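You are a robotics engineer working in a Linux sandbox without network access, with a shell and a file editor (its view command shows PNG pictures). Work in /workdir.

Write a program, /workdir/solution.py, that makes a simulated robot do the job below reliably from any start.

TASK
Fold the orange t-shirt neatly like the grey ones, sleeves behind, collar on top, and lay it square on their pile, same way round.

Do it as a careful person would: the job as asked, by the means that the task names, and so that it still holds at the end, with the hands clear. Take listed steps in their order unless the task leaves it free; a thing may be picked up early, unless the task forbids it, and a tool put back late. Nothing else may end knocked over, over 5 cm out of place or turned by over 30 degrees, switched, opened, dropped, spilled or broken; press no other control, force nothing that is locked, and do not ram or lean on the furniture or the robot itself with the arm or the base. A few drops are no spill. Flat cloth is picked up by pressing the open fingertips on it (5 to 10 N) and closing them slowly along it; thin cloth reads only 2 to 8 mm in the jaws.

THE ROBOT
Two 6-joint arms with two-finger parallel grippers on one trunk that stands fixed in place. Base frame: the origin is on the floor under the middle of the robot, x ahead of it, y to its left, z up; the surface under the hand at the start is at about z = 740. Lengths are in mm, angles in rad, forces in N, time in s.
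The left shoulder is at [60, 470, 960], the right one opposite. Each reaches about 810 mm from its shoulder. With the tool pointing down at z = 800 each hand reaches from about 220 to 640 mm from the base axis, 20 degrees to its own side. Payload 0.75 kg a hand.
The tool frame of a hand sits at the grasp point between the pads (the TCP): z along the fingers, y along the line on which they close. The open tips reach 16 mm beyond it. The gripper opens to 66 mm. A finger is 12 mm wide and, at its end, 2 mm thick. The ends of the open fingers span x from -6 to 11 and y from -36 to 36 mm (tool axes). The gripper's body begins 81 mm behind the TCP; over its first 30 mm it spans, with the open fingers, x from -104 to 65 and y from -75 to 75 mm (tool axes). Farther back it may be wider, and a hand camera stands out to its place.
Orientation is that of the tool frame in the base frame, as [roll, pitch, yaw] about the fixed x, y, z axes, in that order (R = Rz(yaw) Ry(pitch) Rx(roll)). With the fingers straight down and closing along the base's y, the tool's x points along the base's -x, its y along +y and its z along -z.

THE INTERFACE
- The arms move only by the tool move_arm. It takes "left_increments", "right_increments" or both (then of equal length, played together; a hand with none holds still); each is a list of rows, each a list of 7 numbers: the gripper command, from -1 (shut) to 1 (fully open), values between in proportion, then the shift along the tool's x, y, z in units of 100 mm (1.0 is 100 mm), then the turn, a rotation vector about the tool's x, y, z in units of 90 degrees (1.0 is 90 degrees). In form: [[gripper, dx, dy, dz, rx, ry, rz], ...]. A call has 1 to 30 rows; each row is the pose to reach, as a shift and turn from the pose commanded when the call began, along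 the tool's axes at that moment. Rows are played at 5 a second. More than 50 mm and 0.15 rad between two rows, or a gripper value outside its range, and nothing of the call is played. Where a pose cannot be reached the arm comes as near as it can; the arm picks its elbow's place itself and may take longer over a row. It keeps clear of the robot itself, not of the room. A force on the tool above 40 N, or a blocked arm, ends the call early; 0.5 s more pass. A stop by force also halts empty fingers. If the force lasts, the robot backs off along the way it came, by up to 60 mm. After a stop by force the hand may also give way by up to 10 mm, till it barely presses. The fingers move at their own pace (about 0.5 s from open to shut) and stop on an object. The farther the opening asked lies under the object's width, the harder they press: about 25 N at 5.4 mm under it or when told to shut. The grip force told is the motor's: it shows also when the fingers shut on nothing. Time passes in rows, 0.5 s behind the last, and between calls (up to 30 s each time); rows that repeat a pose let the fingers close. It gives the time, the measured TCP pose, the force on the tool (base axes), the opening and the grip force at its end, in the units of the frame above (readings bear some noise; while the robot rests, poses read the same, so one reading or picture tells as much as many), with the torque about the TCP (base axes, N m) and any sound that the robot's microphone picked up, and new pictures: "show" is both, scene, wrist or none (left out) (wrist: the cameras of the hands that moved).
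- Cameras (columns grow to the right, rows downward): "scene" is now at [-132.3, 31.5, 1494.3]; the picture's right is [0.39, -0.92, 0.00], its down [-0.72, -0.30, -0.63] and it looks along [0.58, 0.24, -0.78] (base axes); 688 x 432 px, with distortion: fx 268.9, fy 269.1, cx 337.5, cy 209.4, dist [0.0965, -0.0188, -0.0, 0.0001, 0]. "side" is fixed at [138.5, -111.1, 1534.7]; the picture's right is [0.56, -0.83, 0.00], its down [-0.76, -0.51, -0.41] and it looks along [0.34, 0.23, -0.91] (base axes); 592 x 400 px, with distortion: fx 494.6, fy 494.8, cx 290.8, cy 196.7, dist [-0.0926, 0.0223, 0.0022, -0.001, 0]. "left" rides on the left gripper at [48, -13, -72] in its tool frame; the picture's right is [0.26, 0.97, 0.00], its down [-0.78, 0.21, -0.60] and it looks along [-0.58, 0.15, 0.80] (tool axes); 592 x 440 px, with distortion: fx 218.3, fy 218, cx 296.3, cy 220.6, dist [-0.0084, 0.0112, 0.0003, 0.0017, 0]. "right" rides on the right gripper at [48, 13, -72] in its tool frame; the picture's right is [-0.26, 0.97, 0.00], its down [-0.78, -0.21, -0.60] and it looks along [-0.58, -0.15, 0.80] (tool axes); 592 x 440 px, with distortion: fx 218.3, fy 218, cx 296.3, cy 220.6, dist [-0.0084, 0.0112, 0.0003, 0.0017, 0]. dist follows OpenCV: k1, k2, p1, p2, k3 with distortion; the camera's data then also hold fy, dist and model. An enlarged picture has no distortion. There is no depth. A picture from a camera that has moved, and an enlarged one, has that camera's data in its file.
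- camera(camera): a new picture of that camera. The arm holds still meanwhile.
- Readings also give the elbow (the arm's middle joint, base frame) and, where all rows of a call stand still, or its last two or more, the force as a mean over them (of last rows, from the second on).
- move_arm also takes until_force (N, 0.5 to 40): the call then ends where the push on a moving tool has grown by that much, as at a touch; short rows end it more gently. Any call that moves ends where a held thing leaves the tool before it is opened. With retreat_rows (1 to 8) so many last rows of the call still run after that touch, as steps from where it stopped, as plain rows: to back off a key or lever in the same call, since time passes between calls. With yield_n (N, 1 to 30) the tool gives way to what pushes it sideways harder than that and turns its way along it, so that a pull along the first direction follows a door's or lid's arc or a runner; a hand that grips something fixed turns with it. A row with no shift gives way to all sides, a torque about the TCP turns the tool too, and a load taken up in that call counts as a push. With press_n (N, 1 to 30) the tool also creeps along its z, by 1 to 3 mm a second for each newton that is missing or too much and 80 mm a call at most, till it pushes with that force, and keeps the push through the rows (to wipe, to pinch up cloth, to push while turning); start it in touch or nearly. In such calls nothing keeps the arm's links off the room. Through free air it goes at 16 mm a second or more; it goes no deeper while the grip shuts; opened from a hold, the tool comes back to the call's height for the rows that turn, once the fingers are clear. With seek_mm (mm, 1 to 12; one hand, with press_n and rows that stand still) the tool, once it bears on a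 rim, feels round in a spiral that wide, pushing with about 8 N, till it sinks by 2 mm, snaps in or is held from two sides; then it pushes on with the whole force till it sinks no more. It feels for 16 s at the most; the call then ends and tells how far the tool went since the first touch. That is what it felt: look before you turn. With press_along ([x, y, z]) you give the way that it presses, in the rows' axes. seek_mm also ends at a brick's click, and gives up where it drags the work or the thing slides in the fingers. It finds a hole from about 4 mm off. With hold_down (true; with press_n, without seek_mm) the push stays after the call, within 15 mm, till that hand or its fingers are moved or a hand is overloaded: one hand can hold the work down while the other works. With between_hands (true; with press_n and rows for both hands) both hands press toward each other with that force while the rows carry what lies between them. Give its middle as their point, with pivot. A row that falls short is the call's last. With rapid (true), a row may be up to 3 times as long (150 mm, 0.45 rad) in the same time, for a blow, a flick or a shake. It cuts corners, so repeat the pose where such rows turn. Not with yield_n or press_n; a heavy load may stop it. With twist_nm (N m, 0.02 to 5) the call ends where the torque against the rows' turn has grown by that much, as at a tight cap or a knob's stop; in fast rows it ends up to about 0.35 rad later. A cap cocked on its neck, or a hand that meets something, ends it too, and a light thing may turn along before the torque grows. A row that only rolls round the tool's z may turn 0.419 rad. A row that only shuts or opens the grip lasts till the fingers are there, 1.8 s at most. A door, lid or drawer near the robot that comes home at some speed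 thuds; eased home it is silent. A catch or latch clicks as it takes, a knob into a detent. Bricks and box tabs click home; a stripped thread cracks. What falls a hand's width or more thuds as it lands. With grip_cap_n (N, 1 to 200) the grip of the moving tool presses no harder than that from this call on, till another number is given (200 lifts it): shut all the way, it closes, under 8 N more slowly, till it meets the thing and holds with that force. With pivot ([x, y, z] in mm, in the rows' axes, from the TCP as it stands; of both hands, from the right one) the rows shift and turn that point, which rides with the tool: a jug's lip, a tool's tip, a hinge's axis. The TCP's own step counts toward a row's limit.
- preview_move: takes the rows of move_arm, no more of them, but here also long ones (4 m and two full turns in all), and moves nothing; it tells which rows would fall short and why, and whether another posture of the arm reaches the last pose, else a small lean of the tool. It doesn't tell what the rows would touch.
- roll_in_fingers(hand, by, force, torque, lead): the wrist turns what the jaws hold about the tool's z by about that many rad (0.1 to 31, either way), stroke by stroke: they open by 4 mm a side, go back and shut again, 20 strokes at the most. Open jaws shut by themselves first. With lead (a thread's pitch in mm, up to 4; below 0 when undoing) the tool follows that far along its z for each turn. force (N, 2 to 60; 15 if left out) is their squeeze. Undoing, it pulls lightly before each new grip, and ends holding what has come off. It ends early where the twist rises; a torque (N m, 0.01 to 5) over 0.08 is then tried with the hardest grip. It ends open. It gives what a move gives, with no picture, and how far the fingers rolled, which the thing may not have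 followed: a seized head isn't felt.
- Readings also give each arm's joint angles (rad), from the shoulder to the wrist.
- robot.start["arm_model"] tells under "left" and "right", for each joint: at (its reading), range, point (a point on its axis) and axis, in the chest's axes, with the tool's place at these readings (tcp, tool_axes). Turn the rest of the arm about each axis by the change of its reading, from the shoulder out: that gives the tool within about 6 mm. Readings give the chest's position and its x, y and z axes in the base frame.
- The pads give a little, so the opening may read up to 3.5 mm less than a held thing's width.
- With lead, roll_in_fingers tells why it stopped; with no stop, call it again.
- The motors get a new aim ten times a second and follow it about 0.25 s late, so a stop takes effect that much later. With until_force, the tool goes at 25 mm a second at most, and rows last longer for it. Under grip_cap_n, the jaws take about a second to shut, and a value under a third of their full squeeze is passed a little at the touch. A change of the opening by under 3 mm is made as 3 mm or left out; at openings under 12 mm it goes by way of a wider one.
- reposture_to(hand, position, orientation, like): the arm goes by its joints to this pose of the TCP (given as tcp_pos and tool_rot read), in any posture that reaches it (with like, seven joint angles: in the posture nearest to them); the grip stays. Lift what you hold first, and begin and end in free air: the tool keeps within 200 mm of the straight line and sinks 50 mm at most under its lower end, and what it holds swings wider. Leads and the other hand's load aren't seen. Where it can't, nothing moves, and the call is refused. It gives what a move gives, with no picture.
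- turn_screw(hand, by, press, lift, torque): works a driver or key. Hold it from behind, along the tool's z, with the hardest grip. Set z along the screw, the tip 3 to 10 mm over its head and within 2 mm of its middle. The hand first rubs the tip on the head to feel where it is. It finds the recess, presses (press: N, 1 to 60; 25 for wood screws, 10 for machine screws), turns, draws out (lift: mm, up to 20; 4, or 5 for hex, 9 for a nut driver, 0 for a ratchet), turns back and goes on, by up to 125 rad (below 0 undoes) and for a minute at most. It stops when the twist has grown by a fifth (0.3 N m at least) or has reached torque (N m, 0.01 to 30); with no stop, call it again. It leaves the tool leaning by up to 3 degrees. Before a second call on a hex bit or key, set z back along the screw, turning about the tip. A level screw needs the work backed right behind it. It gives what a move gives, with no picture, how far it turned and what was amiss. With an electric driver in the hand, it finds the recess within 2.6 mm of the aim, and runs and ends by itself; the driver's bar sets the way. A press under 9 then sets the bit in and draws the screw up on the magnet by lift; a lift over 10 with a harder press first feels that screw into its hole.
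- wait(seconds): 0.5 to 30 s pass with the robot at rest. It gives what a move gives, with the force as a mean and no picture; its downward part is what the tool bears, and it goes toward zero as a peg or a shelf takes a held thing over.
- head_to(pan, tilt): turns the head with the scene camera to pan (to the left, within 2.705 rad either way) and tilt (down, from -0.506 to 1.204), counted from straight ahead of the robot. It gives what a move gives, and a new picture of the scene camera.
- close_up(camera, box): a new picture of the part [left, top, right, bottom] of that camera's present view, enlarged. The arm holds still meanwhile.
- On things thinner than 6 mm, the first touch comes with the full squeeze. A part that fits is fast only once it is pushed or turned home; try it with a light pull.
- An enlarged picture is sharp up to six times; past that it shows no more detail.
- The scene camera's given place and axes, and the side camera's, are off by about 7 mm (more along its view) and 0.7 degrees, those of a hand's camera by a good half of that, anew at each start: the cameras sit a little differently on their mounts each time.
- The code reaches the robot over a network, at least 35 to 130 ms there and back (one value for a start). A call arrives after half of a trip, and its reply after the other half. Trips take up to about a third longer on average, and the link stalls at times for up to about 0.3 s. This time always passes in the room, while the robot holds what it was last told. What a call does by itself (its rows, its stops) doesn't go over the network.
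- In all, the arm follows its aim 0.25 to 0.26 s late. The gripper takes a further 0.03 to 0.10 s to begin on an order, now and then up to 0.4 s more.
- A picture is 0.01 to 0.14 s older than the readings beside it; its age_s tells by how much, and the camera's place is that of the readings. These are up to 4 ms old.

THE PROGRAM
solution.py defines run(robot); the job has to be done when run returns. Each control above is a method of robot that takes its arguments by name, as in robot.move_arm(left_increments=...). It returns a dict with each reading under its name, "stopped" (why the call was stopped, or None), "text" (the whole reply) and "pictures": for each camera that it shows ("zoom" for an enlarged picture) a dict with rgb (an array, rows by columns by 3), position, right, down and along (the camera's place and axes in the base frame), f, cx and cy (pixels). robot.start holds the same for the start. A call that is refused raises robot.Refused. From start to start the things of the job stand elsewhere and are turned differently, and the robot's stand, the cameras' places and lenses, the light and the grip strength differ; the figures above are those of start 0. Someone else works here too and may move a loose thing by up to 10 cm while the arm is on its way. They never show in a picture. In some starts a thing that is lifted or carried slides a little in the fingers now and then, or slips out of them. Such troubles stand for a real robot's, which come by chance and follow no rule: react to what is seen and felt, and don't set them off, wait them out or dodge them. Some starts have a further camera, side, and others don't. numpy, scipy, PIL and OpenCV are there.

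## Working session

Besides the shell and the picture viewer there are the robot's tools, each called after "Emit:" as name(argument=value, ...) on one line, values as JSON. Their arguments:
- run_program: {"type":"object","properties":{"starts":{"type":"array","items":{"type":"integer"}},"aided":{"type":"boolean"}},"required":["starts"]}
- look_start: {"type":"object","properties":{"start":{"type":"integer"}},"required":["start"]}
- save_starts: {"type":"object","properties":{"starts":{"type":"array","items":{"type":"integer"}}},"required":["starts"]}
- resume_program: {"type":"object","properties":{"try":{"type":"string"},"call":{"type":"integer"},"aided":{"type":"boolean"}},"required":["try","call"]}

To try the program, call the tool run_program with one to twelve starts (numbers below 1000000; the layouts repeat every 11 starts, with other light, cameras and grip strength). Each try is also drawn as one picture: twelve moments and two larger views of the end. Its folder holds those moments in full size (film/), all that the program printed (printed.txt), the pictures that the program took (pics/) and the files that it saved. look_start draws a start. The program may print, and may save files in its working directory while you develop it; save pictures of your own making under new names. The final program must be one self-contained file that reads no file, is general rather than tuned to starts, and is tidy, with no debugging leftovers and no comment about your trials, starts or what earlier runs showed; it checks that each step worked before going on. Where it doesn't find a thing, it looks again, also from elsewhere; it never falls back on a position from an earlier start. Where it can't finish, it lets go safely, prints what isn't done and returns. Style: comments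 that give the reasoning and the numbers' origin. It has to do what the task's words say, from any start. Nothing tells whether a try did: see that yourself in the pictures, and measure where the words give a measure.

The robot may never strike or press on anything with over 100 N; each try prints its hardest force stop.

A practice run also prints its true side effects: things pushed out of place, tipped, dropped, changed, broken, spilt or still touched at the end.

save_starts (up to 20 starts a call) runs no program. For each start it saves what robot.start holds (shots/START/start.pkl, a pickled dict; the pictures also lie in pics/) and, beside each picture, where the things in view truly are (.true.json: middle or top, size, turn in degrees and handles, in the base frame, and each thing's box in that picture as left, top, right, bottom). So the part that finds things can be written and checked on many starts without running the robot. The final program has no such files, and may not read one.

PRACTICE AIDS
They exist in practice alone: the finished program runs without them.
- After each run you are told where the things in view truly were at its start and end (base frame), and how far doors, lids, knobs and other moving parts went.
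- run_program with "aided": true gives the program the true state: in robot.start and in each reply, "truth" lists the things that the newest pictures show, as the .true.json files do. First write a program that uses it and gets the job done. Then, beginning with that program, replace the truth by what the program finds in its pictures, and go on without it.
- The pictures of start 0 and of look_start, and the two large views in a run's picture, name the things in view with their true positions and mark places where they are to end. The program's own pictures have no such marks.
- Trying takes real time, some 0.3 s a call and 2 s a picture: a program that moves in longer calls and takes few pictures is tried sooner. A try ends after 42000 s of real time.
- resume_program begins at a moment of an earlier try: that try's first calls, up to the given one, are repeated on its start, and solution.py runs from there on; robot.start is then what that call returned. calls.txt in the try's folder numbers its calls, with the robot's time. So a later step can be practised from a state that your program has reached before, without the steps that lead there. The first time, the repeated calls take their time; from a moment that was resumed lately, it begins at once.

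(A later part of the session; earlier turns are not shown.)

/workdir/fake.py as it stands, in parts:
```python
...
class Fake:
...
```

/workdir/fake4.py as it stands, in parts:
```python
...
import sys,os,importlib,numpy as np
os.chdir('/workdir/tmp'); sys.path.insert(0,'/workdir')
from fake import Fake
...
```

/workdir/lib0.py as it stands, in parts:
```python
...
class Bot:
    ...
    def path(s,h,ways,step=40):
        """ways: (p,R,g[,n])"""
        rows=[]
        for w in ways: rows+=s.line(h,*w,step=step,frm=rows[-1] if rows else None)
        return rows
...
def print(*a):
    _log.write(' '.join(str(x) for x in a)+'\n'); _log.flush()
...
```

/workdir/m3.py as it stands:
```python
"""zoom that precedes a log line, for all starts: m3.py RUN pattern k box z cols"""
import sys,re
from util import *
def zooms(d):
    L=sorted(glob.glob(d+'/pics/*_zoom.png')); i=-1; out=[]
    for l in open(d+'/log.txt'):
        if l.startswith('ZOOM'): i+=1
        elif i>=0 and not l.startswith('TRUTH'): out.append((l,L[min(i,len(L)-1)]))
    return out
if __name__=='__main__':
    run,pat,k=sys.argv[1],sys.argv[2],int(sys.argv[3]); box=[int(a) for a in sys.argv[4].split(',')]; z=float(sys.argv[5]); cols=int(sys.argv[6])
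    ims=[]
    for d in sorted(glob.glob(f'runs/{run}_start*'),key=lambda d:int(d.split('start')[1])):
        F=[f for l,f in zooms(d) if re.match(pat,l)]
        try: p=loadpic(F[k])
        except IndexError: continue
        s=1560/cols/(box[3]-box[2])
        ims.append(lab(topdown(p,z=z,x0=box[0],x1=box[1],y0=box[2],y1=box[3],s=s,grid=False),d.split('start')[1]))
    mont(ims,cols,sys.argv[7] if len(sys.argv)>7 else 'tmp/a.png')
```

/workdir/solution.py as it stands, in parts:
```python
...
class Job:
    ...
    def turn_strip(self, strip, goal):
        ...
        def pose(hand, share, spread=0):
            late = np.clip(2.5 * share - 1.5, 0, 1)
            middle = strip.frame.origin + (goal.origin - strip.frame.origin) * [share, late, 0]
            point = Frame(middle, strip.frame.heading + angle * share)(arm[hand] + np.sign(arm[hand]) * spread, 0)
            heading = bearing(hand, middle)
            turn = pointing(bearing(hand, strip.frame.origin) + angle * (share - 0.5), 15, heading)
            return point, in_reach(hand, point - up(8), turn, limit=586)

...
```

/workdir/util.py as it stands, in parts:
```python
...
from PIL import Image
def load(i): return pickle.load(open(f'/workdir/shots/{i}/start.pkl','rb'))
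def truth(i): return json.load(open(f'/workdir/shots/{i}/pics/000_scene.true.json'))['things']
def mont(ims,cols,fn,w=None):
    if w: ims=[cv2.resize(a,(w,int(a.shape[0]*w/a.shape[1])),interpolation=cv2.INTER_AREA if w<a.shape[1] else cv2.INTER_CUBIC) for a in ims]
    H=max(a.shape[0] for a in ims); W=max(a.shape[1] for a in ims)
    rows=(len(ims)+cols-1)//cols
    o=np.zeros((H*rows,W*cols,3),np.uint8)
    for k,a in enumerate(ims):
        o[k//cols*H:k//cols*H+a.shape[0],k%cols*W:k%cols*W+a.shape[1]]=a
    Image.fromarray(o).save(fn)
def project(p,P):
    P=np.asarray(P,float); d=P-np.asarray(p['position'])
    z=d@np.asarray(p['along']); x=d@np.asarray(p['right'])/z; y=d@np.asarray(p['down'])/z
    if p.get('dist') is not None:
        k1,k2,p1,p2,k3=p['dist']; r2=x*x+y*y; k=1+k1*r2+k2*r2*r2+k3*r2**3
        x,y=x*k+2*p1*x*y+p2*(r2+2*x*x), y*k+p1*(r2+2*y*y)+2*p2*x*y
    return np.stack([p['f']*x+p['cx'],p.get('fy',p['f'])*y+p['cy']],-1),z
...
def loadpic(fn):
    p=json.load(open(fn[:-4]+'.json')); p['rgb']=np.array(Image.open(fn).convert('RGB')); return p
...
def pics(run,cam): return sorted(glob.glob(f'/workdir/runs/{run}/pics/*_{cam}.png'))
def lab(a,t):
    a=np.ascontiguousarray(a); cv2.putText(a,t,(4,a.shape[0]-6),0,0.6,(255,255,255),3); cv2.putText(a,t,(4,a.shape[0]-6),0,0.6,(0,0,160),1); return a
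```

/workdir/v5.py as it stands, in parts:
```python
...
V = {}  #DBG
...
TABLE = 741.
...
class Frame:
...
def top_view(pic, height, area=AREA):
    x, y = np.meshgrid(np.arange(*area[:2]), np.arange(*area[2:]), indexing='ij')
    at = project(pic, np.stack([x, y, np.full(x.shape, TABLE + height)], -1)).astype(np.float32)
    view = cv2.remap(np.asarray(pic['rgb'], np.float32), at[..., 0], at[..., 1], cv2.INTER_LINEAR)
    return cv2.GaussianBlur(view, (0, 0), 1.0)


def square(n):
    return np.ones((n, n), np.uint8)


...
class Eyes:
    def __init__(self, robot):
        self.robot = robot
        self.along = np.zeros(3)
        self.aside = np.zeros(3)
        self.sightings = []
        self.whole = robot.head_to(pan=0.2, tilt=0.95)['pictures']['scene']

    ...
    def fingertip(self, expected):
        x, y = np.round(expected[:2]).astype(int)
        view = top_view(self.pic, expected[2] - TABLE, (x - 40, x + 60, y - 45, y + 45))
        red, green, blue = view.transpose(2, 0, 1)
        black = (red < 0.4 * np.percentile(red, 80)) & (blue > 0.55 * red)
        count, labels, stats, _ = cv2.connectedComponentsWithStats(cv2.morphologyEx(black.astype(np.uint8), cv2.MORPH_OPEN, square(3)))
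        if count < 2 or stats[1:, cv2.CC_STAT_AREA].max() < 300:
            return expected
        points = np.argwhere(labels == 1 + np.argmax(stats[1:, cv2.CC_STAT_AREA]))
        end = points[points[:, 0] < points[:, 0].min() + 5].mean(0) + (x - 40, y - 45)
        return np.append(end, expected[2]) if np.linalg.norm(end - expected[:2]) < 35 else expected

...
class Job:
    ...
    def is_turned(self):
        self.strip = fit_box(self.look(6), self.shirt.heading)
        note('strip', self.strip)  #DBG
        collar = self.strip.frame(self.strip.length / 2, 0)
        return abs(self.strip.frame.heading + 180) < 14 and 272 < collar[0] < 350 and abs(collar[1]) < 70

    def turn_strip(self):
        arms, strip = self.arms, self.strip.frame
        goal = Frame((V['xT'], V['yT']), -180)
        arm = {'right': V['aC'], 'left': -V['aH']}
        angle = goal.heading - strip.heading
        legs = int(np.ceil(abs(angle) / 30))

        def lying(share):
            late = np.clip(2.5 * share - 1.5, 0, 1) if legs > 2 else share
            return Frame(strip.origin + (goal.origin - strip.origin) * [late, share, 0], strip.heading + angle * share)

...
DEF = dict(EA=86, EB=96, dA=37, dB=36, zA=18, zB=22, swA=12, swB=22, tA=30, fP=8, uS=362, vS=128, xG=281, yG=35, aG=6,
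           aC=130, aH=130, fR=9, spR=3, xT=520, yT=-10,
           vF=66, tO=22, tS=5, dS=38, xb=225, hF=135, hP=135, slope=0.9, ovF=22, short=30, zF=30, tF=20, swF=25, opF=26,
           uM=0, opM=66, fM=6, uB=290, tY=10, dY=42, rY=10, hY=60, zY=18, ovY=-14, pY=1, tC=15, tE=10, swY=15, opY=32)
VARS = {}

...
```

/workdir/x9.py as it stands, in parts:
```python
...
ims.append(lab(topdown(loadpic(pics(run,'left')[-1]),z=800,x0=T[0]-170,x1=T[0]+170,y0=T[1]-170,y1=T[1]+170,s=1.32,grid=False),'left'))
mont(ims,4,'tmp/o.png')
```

```bash
cd /workdir; cat > tmp/a.py <<'E'
import sys,re,os; sys.path.insert(0,'/workdir')
from util import *
from m3 import zooms
os.chdir('/workdir/tmp'); import v5; os.chdir('/workdir')
ims=[]
for s in (110,112,113,114,119,120,121):
    run=f'runs/011_start{s}'; L=open(run+'/log.txt').read().split('\n')
    f=[f for l,f in zooms(run) if l.startswith('laid')][0]; p=loadpic(f)
    k=L.index('laid'); arr=lambda t:np.array(t.split(),float)
    aside=arr(re.search(r'\[(.*?)\]',[l for l in L[:k] if l.startswith('aside')][-1])[1])
    scale=float([l for l in L if l.startswith('shirt')][0].split()[2])
    p['position']=np.array(p['position'])+(np.array(p['position'])-[440,0,741])*(1/scale-1)+aside
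    e=v5.Eyes.__new__(v5.Eyes); e.pic=p; out=[]
    for h in 'lr':
        t=arr(re.search(r'p=\[(.*?)\]',[l for l in L[:k] if l.startswith('lay') and f' {h} p=' in l][-1])[1])
        o=arr(re.search(r'\[(.*?)\]',[l for l in L[:k] if l.startswith('   offset '+h)][-1])[1]); t=t-o+[0,0,4]
        x,y=np.round(t[:2]).astype(int)
        v=v5.top_view(p,t[2]-741,(x-40,x+60,y-45,y+45)); r=v[...,0]; ref=np.percentile(r,80)
        a=np.clip(v*1.6,0,255).astype(np.uint8); b=np.zeros_like(a)
        b[r<0.4*ref]=(0,0,255); b[r<0.3*ref]=(0,255,0); b[r<0.22*ref]=(255,255,255)
        q=e.fingertip(t)-t; out.append(q); cv2.circle(a,(int(45+q[1]),int(40+q[0])),1,(0,255,255),-1); a[40,45]=(255,255,255)
        ims+=[lab(cv2.resize(a[::-1,::-1],None,fx=2.5,fy=2.5),f'{s}{h}'),cv2.resize(b[::-1,::-1],None,fx=2.5,fy=2.5)]
    print(s,*out)
mont(ims,8,'tmp/o.png')
E
python3 tmp/a.py
```

```text
110 [30.3 17.5  0. ] [0. 0. 0.]
112 [18.1 15.9  0. ] [0. 0. 0.]
113 [10.7  7.9  0. ] [0. 0. 0.]
114 [10.2  3.2  0. ] [0. 0. 0.]
119 [0. 0. 0.] [0. 0. 0.]
120 [5.7 6.7 0. ] [0. 0. 0.]
121 [13.2 16.   0. ] [ 19.8 -17.2   0. ]
```

View /workdir/tmp/o.png

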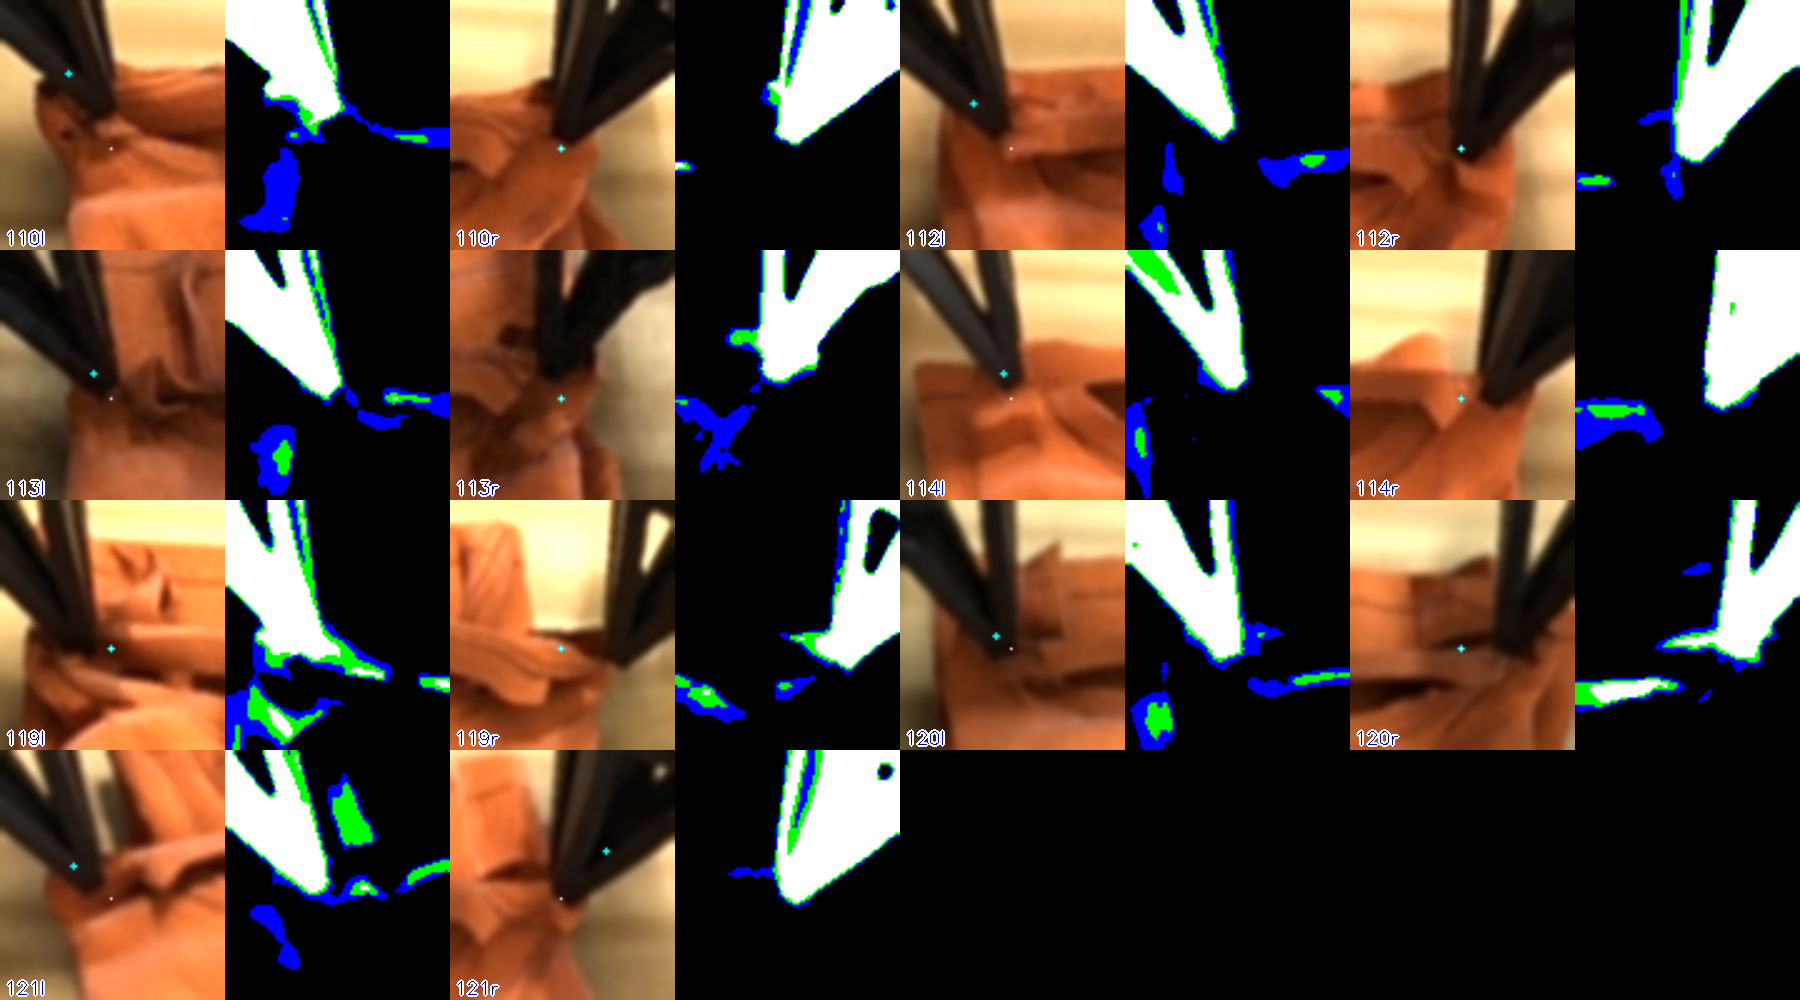

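```bash
cd /workdir; python3 - <<'E'
s=open('v5.py').read()
s=s.replace('''        view = top_view(self.pic, expected[2] - TABLE, (x - 40, x + 60, y - 45, y + 45))
        red, green, blue = view.transpose(2, 0, 1)
        black = (red < 0.4 * np.percentile(red, 80)) & (blue > 0.55 * red)
        count, labels, stats, _ = cv2.connectedComponentsWithStats(cv2.morphologyEx(black.astype(np.uint8), cv2.MORPH_OPEN, square(3)))
''','''        red = top_view(self.pic, expected[2] - TABLE, (x - 40, x + 60, y - 45, y + 45))[..., 0]
        black = (red < 0.22 * np.percentile(red, 80)).astype(np.uint8)
        count, labels, stats, _ = cv2.connectedComponentsWithStats(cv2.morphologyEx(black, cv2.MORPH_OPEN, square(5)))
''')
from util import *
var=[dict(),dict(hF=100,hP=100,xb=240),dict(hF=180,hP=180,xb=240),dict(hP=80),dict(vF=55,dS=44),dict(EA=80,dS=32),dict(EA=90,tF=35,swF=30),
 dict(hF=100,hP=100,xb=240,vF=72,dS=34,zF=38),dict(slope=0.5,tF=10),dict(EA=82,vF=58,hY=45),dict(zF=22,ovF=15,hY=80),dict(hF=160,hP=160,slope=0.6,tO=30,opF=36)]
VARS={load(122+k)['pictures']['scene']['f']:v for k,v in enumerate(var)}; print(len(VARS))
s=s.replace("VARS = {}","VARS = "+repr(VARS))
open('v5.py','w').write(s)
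E
python3 tmp/a.py
cat > fake5.py <<'E'
"""dry run of the motion code: ideal arms, a drawn outline instead of pictures"""
import sys,os,importlib,numpy as np
os.chdir('/workdir/tmp'); sys.path.insert(0,'/workdir')
from fake import Fake
from util import truth,loadpic,pics
M=importlib.import_module(sys.argv[1])
zoom=loadpic(pics('008_start10','zoom')[0])
Fake.close_up=lambda s,**k: dict(s.st,pictures={'zoom':zoom},truth=[])
def rect(F,L,W):
    c=[(-L/2,-W/2),(L/2,-W/2),(L/2,W/2),(-L/2,W/2)]
    return np.array([F(*(np.array(a)+(np.array(b)-a)*t))[:2] for a,b in zip(c,c[1:]+c[:1]) for t in np.arange(0,1,.005)])
def pat(F,lim=999): return np.array([F(u,min(v,lim))[:2] for u,v in M.PATTERN])
S={}
def find(s,pic,h):
    s.raw=s.pic=zoom; s.outline=S['o']; return s.outline
M.Eyes.find=find; M.Eyes.offset=lambda s,*a:np.zeros(3); M.Eyes.has_moved=lambda *a:False; M.Eyes.fingertip=lambda s,e:e
def after(name,f,before=None):
    g=getattr(M.Job,name)
    def h(s,*a):
        g(s,*a); S['o']=f(s,*a)
    setattr(M.Job,name,h)
after('slide',lambda s:pat(s.shirt))
after('fold_side',lambda s,side:pat(s.shirt,92) if side>0 else rect(M.Frame(s.shirt(225,0),s.shirt.heading),448,180))
after('turn_strip',lambda s:rect(M.Frame(s.shirt.origin,s.shirt.heading+4),448,180))
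after('fold_over',lambda s:rect(M.Frame((440,-10),3),226,184))
after('shift',lambda s:rect(M.Frame(s.pile(290,4),5),226,184))
after('draw_onto',lambda s:rect(M.Frame(s.pile(3,4),5),226,184))
for i in map(int,sys.argv[2].split(',')):
    T=truth(i); pile=M.Frame(T[1]['centre'],T[1]['yaw']+90); M.fit_pile=lambda p:pile
    S['o']=pat(M.Frame(np.mean(T[0]['own_corners'][:2],0),3))
    out=[]; M.note=lambda *a:out.append(' '.join(map(str,a)))
    r=Fake(i); M.run(r); print(i,round(r.st['t']),[o[:90] for o in out if any(k in o for k in('STEEP','CUT','grasp','GIVEUP','INTERR'))])
    if len(sys.argv)>3: print('\n'.join(o[:100] for o in out if not o.startswith(('ZOOM','aside','park'))))
E
python3 fake5.py v5 122 v | cut -c1-90; python3 fake5.py v5 123,124,125,126,127,128,129,130,131,132,133
```

```text
12
110 [14.2  5.4  0. ] [ 6.4 -4.3  0. ]
112 [9.  7.8 0. ] [-1.3 -3.7  0. ]
113 [4.8 5.7 0. ] [9.9 2.5 0. ]
114 [7.1 2.5 0. ] [  0.5 -15.    0. ]
119 [-0.1 12.3  0. ] [ -2.9 -23.2   0. ]
120 [-0.3  5.1  0. ] [ -0.3 -21.1   0. ]
121 [6.  9.9 0. ] [ 2.6 -4.6  0. ]
122 147 ['STEEP left 53 [653. -10. 733.]', '   grasp 52.00000000000001 back -71.7203599339
{}
shirt F(206,39,3.0) 0.9999999999999999 1.0
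shirt F(206,39,3.0) 1.0
above    t=6.0 l p=[560.8 186.3 763.6] e=[ 0. -0.  0.] tilt=33 F=[0. 0. 7.] w=50.0 ff=0.0
above    t=6.0 r p=[574.2 -69.4 763.2] e=[ 0. -0.  0.] tilt=30 F=[0. 0. 7.] w=50.0 ff=0.1
press    t=7.7 l p=[560.8 186.3 741.6] e=[ 0. -0.  0.] tilt=33 F=[0. 0. 7.] w=50.0 ff=0.0
press    t=7.7 r p=[574.2 -69.4 741.2] e=[ 0. -0.  0.] tilt=30 F=[0. 0. 7.] w=50.0 ff=0.1
slide    t=10.6 l p=[660.  113.  741.6] e=[ 0. -0.  0.] tilt=33 F=[0. 0. 7.] w=50.0 ff=0.0
slide    t=10.6 r p=[ 659.8 -143.3  741.2] e=[ 0. -0.  0.] tilt=30 F=[0. 0. 7.] w=50.0 ff=
rise     t=12.1 l p=[625.6 133.5 841.6] e=[0. 0. 0.] tilt=33 F=[0. 0. 7.] w=50.0 ff=0.0
rise     t=12.1 r p=[ 624.7 -162.4  841.2] e=[ 0. -0.  0.] tilt=30 F=[0. 0. 7.] w=50.0 ff=
shirt F(294,-12,0.0) 1.0
shirt F(294,-12,-0.0) 1.0 out 259.7361111111111
   corner left [1.  2.9 0. ]
   corner right [-1.3  1.1  0. ]
above    t=19.3 l p=[633.4 237.5 760.8] e=[ 0. -0.  0.] tilt=12 F=[0. 0. 7.] w=50.0 ff=0.0
above    t=19.3 r p=[301.5 148.2 762.7] e=[-0. -0. -0.] tilt=26 F=[0. 0. 7.] w=51.0 ff=0.1
press    t=21.0 l p=[633.4 237.5 738.8] e=[ 0. -0.  0.] tilt=12 F=[0. 0. 7.] w=50.0 ff=0.0
press    t=21.0 r p=[301.5 148.2 740.7] e=[-0. -0. -0.] tilt=26 F=[0. 0. 7.] w=51.0 ff=0.1
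   miss left [0. 0. 0.]
   miss right [0. 0. 0.]
pinch    t=24.1 l p=[624.3 211.  772.8] e=[ 0. -0.  0.] tilt=12 F=[0. 0. 7.] w=2 ff=0.0
pinch    t=24.1 r p=[323.4 129.9 774.7] e=[-0. -0. -0.] tilt=26 F=[0. 0. 7.] w=2 ff=0.1
drag     t=26.0 l p=[586.8 294.2 759. ] e=[0. 0. 0.] tilt=0 F=[0. 0. 7.] w=2 ff=0.0
drag     t=26.0 r p=[292.9 180.8 759. ] e=[-0. -0. -0.] tilt=30 F=[0. 0. 7.] w=2 ff=0.1
arc      t=29.1 l p=[613.4  41.9 763. ] e=[-0. -0.  0.] tilt=37 F=[0. 0. 7.] w=2 ff=0.0
arc      t=29.1 r p=[305.   65.9 759. ] e=[-0. -0. -0.] tilt=30 F=[0. 0. 7.] w=2 ff=0.1
release  t=31.6 r p=[300.1  19.5 910.6] e=[-0. -0. -0.] tilt=30 F=[0. 0. 7.] w=22.0 ff=0.1
release  t=31.6 l p=[582.9  46.6 909.9] e=[-0.  0.  0.] tilt=37 F=[0. 0. 7.] w=22.0 ff=0.0
shirt F(281,35,6.0) 1.0 out 92.0
shirt F(281,35,6.0) 1.0 out 259.7361111111111
   corner left [-1.2 -1.2  0. ]
   corner right [ 1.3 -2.8  0. ]
above    t=39.4 l p=[ 305.2 -123.5  762. ] e=[-0.  0.  0.] tilt=21 F=[0. 0. 7.] w=51.0 ff=
above    t=39.4 r p=[ 644.6 -177.6  762. ] e=[0. 0. 0.] tilt=21 F=[0. 0. 7.] w=50.0 ff=0.1
press    t=41.1 l p=[ 305.2 -123.5  740. ] e=[-0.  0.  0.] tilt=21 F=[0. 0. 7.] w=51.0 ff=
press    t=41.1 r p=[ 644.6 -177.6  740. ] e=[0. 0. 0.] tilt=21 F=[0. 0. 7.] w=50.0 ff=0.1
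   miss left [ 0. -0.  0.]
   miss right [ 0. -0.  0.]
pinch    t=44.2 l p=[ 325. -103.  774.] e=[-0.  0.  0.] tilt=21 F=[0. 0. 7.] w=2 ff=0.0
pinch    t=44.2 r p=[ 632.8 -152.3  774. ] e=[-0.  0.  0.] tilt=21 F=[0. 0. 7.] w=2 ff=0.1
drag     t=46.7 l p=[ 292.9 -180.8  759. ] e=[-0.  0.  0.] tilt=30 F=[0. 0. 7.] w=2 ff=0.0
drag     t=46.7 r p=[ 586.8 -294.2  759. ] e=[ 0.  0. -0.] tilt=0 F=[0. 0. 7.] w=2 ff=0.1
arc      t=49.8 l p=[305.  -65.9 759. ] e=[-0.  0. -0.] tilt=30 F=[0. 0. 7.] w=2 ff=0.0
arc      t=49.8 r p=[613.4 -41.9 763. ] e=[-0.  0.  0.] tilt=37 F=[0. 0. 7.] w=2 ff=0.1
release  t=52.3 l p=[300.1 -19.5 910.6] e=[-0.  0. -0.] tilt=30 F=[0. 0. 7.] w=22.0 ff=0.0
release  t=52.3 r p=[582.9 -46.6 909.9] e=[-0. -0.  0.] tilt=37 F=[0. 0. 7.] w=22.0 ff=0.1
strip F(505,-59,-6.0) 448x180
above    t=60.3 l p=[375.5 -44.9 771.1] e=[-0.  0.  0.] tilt=15 F=[0. 0. 7.] w=2 ff=0.0
above    t=60.3 r p=[634.1 -72.1 771.1] e=[-0.  0.  0.] tilt=34 F=[0. 0. 7.] w=2 ff=0.1
press    t=62.0 l p=[375.5 -44.9 740.7] e=[-0.  0.  0.] tilt=15 F=[0. 0. 7.] w=2 ff=0.0
press    t=62.0 r p=[634.1 -72.1 740.7] e=[-0.  0.  0.] tilt=34 F=[0. 0. 7.] w=2 ff=0.1
turn     t=64.3 l p=[395.8  25.9 741.8] e=[-0.  0.  0.] tilt=15 F=[0. 0. 7.] w=2 ff=0.0
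turn     t=64.3 r p=[ 613.7 -126.7  742. ] e=[-0.  0.  0.] tilt=20 F=[0. 0. 7.] w=2 ff=0.1
turn     t=66.4 l p=[446.5  77.2 742.5] e=[-0.  0.  0.] tilt=15 F=[0. 0. 7.] w=2 ff=0.0
turn     t=66.4 r p=[ 563.1 -161.9  742.5] e=[-0.  0. -0.] tilt=15 F=[0. 0. 7.] w=2 ff=0.1
turn     t=68.3 l p=[511.7  98.6 742.8] e=[-0.  0.  0.] tilt=15 F=[0. 0. 7.] w=2 ff=0.0
turn     t=68.3 r p=[ 497.8 -167.1  742.8] e=[-0.  0. -0.] tilt=15 F=[0. 0. 7.] w=2 ff=0.1
turn     t=70.2 l p=[577.8  86.6 742.8] e=[-0.  0.  0.] tilt=18 F=[0. 0. 7.] w=2 ff=0.0
turn     t=70.2 r p=[ 436.8 -139.   742.5] e=[-0.  0. -0.] tilt=15 F=[0. 0. 7.] w=2 ff=0.1
turn     t=72.9 l p=[630.   46.4 742.6] e=[-0.  0.  0.] tilt=38 F=[0. 0. 7.] w=2 ff=0.0
turn     t=72.9 r p=[397.3 -82.6 741.7] e=[-0.  0. -0.] tilt=15 F=[0. 0. 7.] w=2 ff=0.1
STEEP left 53 [653. -10. 733.]
turn     t=75.6 l p=[653.  -10.  741.5] e=[-0.  0.  0.] tilt=68 F=[0. 0. 7.] w=2 ff=0.0
turn     t=75.6 r p=[387.  -10.  740.6] e=[-0. -0. -0.] tilt=15 F=[0. 0. 7.] w=2 ff=0.1
rise     t=77.1 l p=[621.9  15.2 841.5] e=[-0.  0.  0.] tilt=68 F=[0. 0. 7.] w=2 ff=0.0
rise     t=77.1 r p=[363.8 -42.6 840.6] e=[-0. -0. -0.] tilt=15 F=[0. 0. 7.] w=2 ff=0.1
strip F(520,-10,-176.0) 448x180
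packet F(520,-10,4.0) 448x180
axis F(297,-26,4.0) 180 180
above    t=85.5 l p=[315.9  41.9 772.6] e=[-0.  0. -0.] tilt=23 F=[0. 0. 7.] w=56.21391090
above    t=85.5 r p=[325.1 -89.8 772.6] e=[-0. -0. -0.] tilt=23 F=[0. 0. 7.] w=56.21391090
press    t=87.2 l p=[315.9  41.9 745. ] e=[-0.  0. -0.] tilt=23 F=[0. 0. 7.] w=56.21391090
press    t=87.2 r p=[325.1 -89.8 745. ] e=[-0. -0. -0.] tilt=23 F=[0. 0. 7.] w=56.21391090
   miss left [ 0. -0.  0.]
   miss right [0. 0. 0.]
pinch    t=90.3 l p=[346.8  44.1 780.6] e=[-0.  0. -0.] tilt=23 F=[0. 0. 7.] w=2 ff=0.0
pinch    t=90.3 r p=[356.  -87.6 780.6] e=[-0. -0. -0.] tilt=23 F=[0. 0. 7.] w=2 ff=0.1
   grasp 52.00000000000001 back -71.72035993394566 hem 273.42432745743787 [569.3  -6.6 741
lift     t=92.8 l p=[220.4  35.2 876. ] e=[-0.  0. -0.] tilt=22 F=[0. 0. 7.] w=2 ff=0.0
lift     t=92.8 r p=[229.6 -96.5 876. ] e=[-0. -0. -0.] tilt=22 F=[0. 0. 7.] w=2 ff=0.1
lifted
peel     t=95.1 l p=[410.6  48.5 876. ] e=[-0.  0. -0.] tilt=24 F=[0. 0. 7.] w=2 ff=0.0
peel     t=95.1 r p=[419.8 -83.2 876. ] e=[-0. -0. -0.] tilt=24 F=[0. 0. 7.] w=2 ff=0.1
peeled
lay      t=97.4 l p=[504.8  55.1 771. ] e=[-0.  0.  0.] tilt=30 F=[0. 0. 7.] w=2 ff=0.0
lay      t=97.4 r p=[514.1 -76.6 771. ] e=[-0. -0. -0.] tilt=30 F=[0. 0. 7.] w=2 ff=0.1
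laid F(297,-26,4.0)
lay2
   edge 448.0000000000001 tips [213.4   0. ] stop 213.42432745743787 rest [79.8  5.6  0. ]
rest     t=99.5 l p=[584.7  60.7 771. ] e=[-0.  0.  0.] tilt=40 F=[0. 0. 7.] w=2 ff=0.0
rest     t=99.5 r p=[593.9 -71.  771. ] e=[-0. -0. -0.] tilt=40 F=[0. 0. 7.] w=2 ff=0.1
pulled
release  t=102.0 l p=[608.6 107.4 915.6] e=[-0.  0.  0.] tilt=45 F=[0. 0. 7.] w=26.0 ff=0.
release  t=102.0 r p=[ 616.9 -114.   915.8] e=[-0. -0. -0.] tilt=46 F=[0. 0. 7.] w=26.0 ff
packet F(440,-10,3.0) 226x184
shifted F(440,-10,3.0) 226x184 pile F(364,461,3.0) 51 -474
above    t=109.6 l p=[440.  -10.  777.1] e=[-0.  0.  0.] tilt=14 F=[0. 0. 7.] w=66.0 ff=0.
press    t=111.3 l p=[440.  -10.  743.9] e=[-0.  0.  0.] tilt=14 F=[0. 0. 7.] w=66.0 ff=0.
shift    t=117.4 l p=[649.9 260.7 743.9] e=[ 0.  0. -0.] tilt=14 F=[0. 0. 7.] w=66.0 ff=0.
shift    t=121.7 l p=[653.6 476.2 743.9] e=[ 0.  0. -0.] tilt=14 F=[0. 0. 7.] w=66.0 ff=0.
rise     t=123.2 l p=[613.6 475.8 843.9] e=[ 0.  0. -0.] tilt=14 F=[0. 0. 7.] w=66.0 ff=0.
shifted F(653,480,5.0) 226x184 pile F(364,461,3.0) 290 4
above    t=129.0 l p=[550.3 471.2 782.7] e=[ 0.  0. -0.] tilt=10 F=[0. 0. 7.] w=66.0 ff=0.
press    t=130.7 l p=[550.3 471.2 748.1] e=[ 0.  0. -0.] tilt=10 F=[0. 0. 7.] w=66.0 ff=0.
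   miss left [-0. -0.  0.]
pinch    t=133.8 l p=[585.7 474.2 785.4] e=[ 0.  0. -0.] tilt=10 F=[0. 0. 7.] w=2 ff=0.0
   pinched at 42.000000000000256 1.4073061663128044e-13
Y1       t=136.5 l p=[468.4 466.5 843. ] e=[-0.  0. -0.] tilt=15 F=[0. 0. 7.] w=2 ff=0.0
hang
Y2       t=140.2 l p=[279.1 456.6 801.1] e=[-0.  0. -0.] tilt=10 F=[0. 0. 7.] w=2 ff=0.0
there
release  t=142.7 l p=[252.  455.1 961. ] e=[-0.  0. -0.] tilt=10 F=[0. 0. 7.] w=32.0 ff=0.
placed F(367,465,5.0) 226x184 [3. 4.] 1.9999999999999956
end
         t=147.1 l p=[359.  460.7 976. ] e=[-0.  0. -0.] tilt=25 F=[0. 0. 7.] w=66.0 ff=0.
over
123 146 ['STEEP left 53 [653. -10. 733.]', '   grasp 52.000000000000114 back -56.68373146272807 hem 310.35249490939793 [606.1  -4.  74']
124 147 ['STEEP left 53 [653. -10. 733.]', '   grasp 52.00000000000006 back -56.68373146272807 hem 254.12366115146204 [550.1  -7.9 741']
125 147 ['STEEP left 53 [653. -10. 733.]', '   grasp 51.99999999999994 back -71.72035993394566 hem 273.4243274574379 [569.3  -6.6 741.']
126 146 ['STEEP left 53 [653. -10. 733.]', '   grasp 57.99999999999993 back -71.72035993394566 hem 266.93634996352927 [562.8  -7.  741']
127 148 ['STEEP left 53 [653. -10. 733.]', '   grasp 46.00000000000006 back -71.72035993394566 hem 279.900153400949 [575.8  -6.1 741. ']
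128 147 ['STEEP left 53 [653. -10. 733.]', '   grasp 52.00000000000006 back -71.72035993394566 hem 273.42432745743776 [569.3  -6.6 741']
129 145 ['STEEP left 53 [653. -10. 733.]', '   grasp 47.99999999999994 back -56.68373146272807 hem 314.5375315687492 [610.3  -3.7 741.']
130 147 ['STEEP left 53 [653. -10. 733.]', '   grasp 52.00000000000001 back -71.72035993394566 hem 273.42432745743787 [569.3  -6.6 741']
131 146 ['STEEP left 53 [653. -10. 733.]', '   grasp 52.00000000000004 back -71.72035993394566 hem 273.42432745743776 [569.3  -6.6 741']
132 147 ['STEEP left 53 [653. -10. 733.]', '   grasp 52.00000000000007 back -71.72035993394566 hem 273.42432745743776 [569.3  -6.6 741']
133 147 ['STEEP left 53 [653. -10. 733.]', '   grasp 52.00000000000001 back -71.72035993394566 hem 255.1837862190344 [551.1  -7.8 741.']/workdir/v5.py:355: RuntimeWarning: invalid value encountered in arccos
  for h in rows: p, R = self.measured(h); note(f"{tag:8s} t={L['t']:.1f} {h[0]} p={p} e={p-rows[h][-1].point} tilt={np.degrees(np.arccos(-R.apply([0,0,1])[2])):.0f} F={np.array(L.get(h+'_mean force') or L[h+'_wrist_force'])} w={L[h+'_width']} ff={L[h+'_finger_force']}")  #DBG
```

```bash
cd /workdir; python3 - <<'E'
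s=open('v5.py').read()
s=s.replace("goal = Frame((V['xT'], V['yT']), -180)","goal = Frame((V['xT'], V['yT']), -176)").replace("xT=520, yT=-10","xT=507, yT=36").replace("aH=130","aH=118")
s=s.replace("* [late, share, 0]","* [share, late, 0]")
s=s.replace("272 < collar[0] < 350 and abs(collar[1]) < 70","265 < collar[0] < 350 and -50 < collar[1] < 90")
s=s.replace("np.arccos(-R.apply([0,0,1])[2])","np.arccos(min(1,-R.apply([0,0,1])[2]))")
open('v5.py','w').write(s)
E
python3 fake5.py v5 122 v | grep -E "turn|lay|STEEP|lift|peel"| cut -c1-90; python3 fake5.py v5 123,129,131 ; cp v5.py solution.py
```

```text
turn     t=64.5 l p=[405.2   9.7 741.8] e=[-0.  0.  0.] tilt=15 F=[0. 0. 7.] w=2 ff=0.0
turn     t=64.5 r p=[ 615.  -133.5  742. ] e=[-0.  0.  0.] tilt=19 F=[0. 0. 7.] w=2 ff=0.1
turn     t=66.6 l p=[450.   49.  742.5] e=[-0.  0.  0.] tilt=15 F=[0. 0. 7.] w=2 ff=0.0
turn     t=66.6 r p=[ 566.6 -176.7  742.5] e=[-0.  0. -0.] tilt=15 F=[0. 0. 7.] w=2 ff=0.1
turn     t=68.5 l p=[508.   62.5 742.8] e=[-0.  0.  0.] tilt=15 F=[0. 0. 7.] w=2 ff=0.0
turn     t=68.5 r p=[ 503.6 -191.5  742.8] e=[-0.  0. -0.] tilt=15 F=[0. 0. 7.] w=2 ff=0.1
turn     t=70.6 l p=[565.5  62.7 743. ] e=[-0.  0.  0.] tilt=19 F=[0. 0. 7.] w=2 ff=0.0
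turn     t=70.6 r p=[ 441.1 -158.7  742.5] e=[-0.  0. -0.] tilt=15 F=[0. 0. 7.] w=2 ff=0.1
turn     t=73.3 l p=[608.9  61.3 742.3] e=[-0.  0.  0.] tilt=29 F=[0. 0. 7.] w=2 ff=0.0
turn     t=73.3 r p=[394.2 -74.5 741.7] e=[-0.  0. -0.] tilt=15 F=[0. 0. 7.] w=2 ff=0.1
turn     t=76.0 l p=[627.7  44.4 741.1] e=[-0.  0.  0.] tilt=38 F=[0. 0. 7.] w=2 ff=0.0
turn     t=76.0 r p=[374.3  26.7 740.6] e=[-0.  0. -0.] tilt=15 F=[0. 0. 7.] w=2 ff=0.1
lift     t=93.0 l p=[215.8  61.7 876. ] e=[-0.  0. -0.] tilt=22 F=[0. 0. 7.] w=2 ff=0.0
lift     t=93.0 r p=[234.2 -69.  876. ] e=[-0. -0. -0.] tilt=22 F=[0. 0. 7.] w=2 ff=0.1
lifted
peel     t=95.3 l p=[404.6  88.3 876. ] e=[-0.  0.  0.] tilt=24 F=[0. 0. 7.] w=2 ff=0.0
peel     t=95.3 r p=[423.  -42.5 876. ] e=[-0. -0.  0.] tilt=24 F=[0. 0. 7.] w=2 ff=0.1
peeled
lay      t=97.6 l p=[498.2 101.4 771. ] e=[-0.  0.  0.] tilt=29 F=[0. 0. 7.] w=2 ff=0.0
lay      t=97.6 r p=[516.6 -29.3 771. ] e=[-0.  0.  0.] tilt=34 F=[0. 0. 7.] w=2 ff=0.1
lay2
123 150 ['   grasp 52.00000000000007 back -45.62396186247093 hem 321.41226450965513 [603.5  49.6 741', 'STEEP right 61 [657.2  -9.5 772. ]', 'STEEP right 61 [651.9 -26.9 815.4]', 'STEEP right 61 [638.6 -70.3 891.4]']
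129 149 ['   grasp 47.99999999999996 back -45.62396186247093 hem 325.59730116900636 [607.6  50.1 741', 'STEEP right 61 [666.2 -14.3 780. ]', 'STEEP right 61 [660.3 -31.8 822.7]', 'STEEP right 61 [645.7 -75.6 897. ]']
131 146 ['   grasp 52.0 back -60.7713754502502 hem 284.3733119411333 [566.8  44.4 741. ] [array([52.']
```

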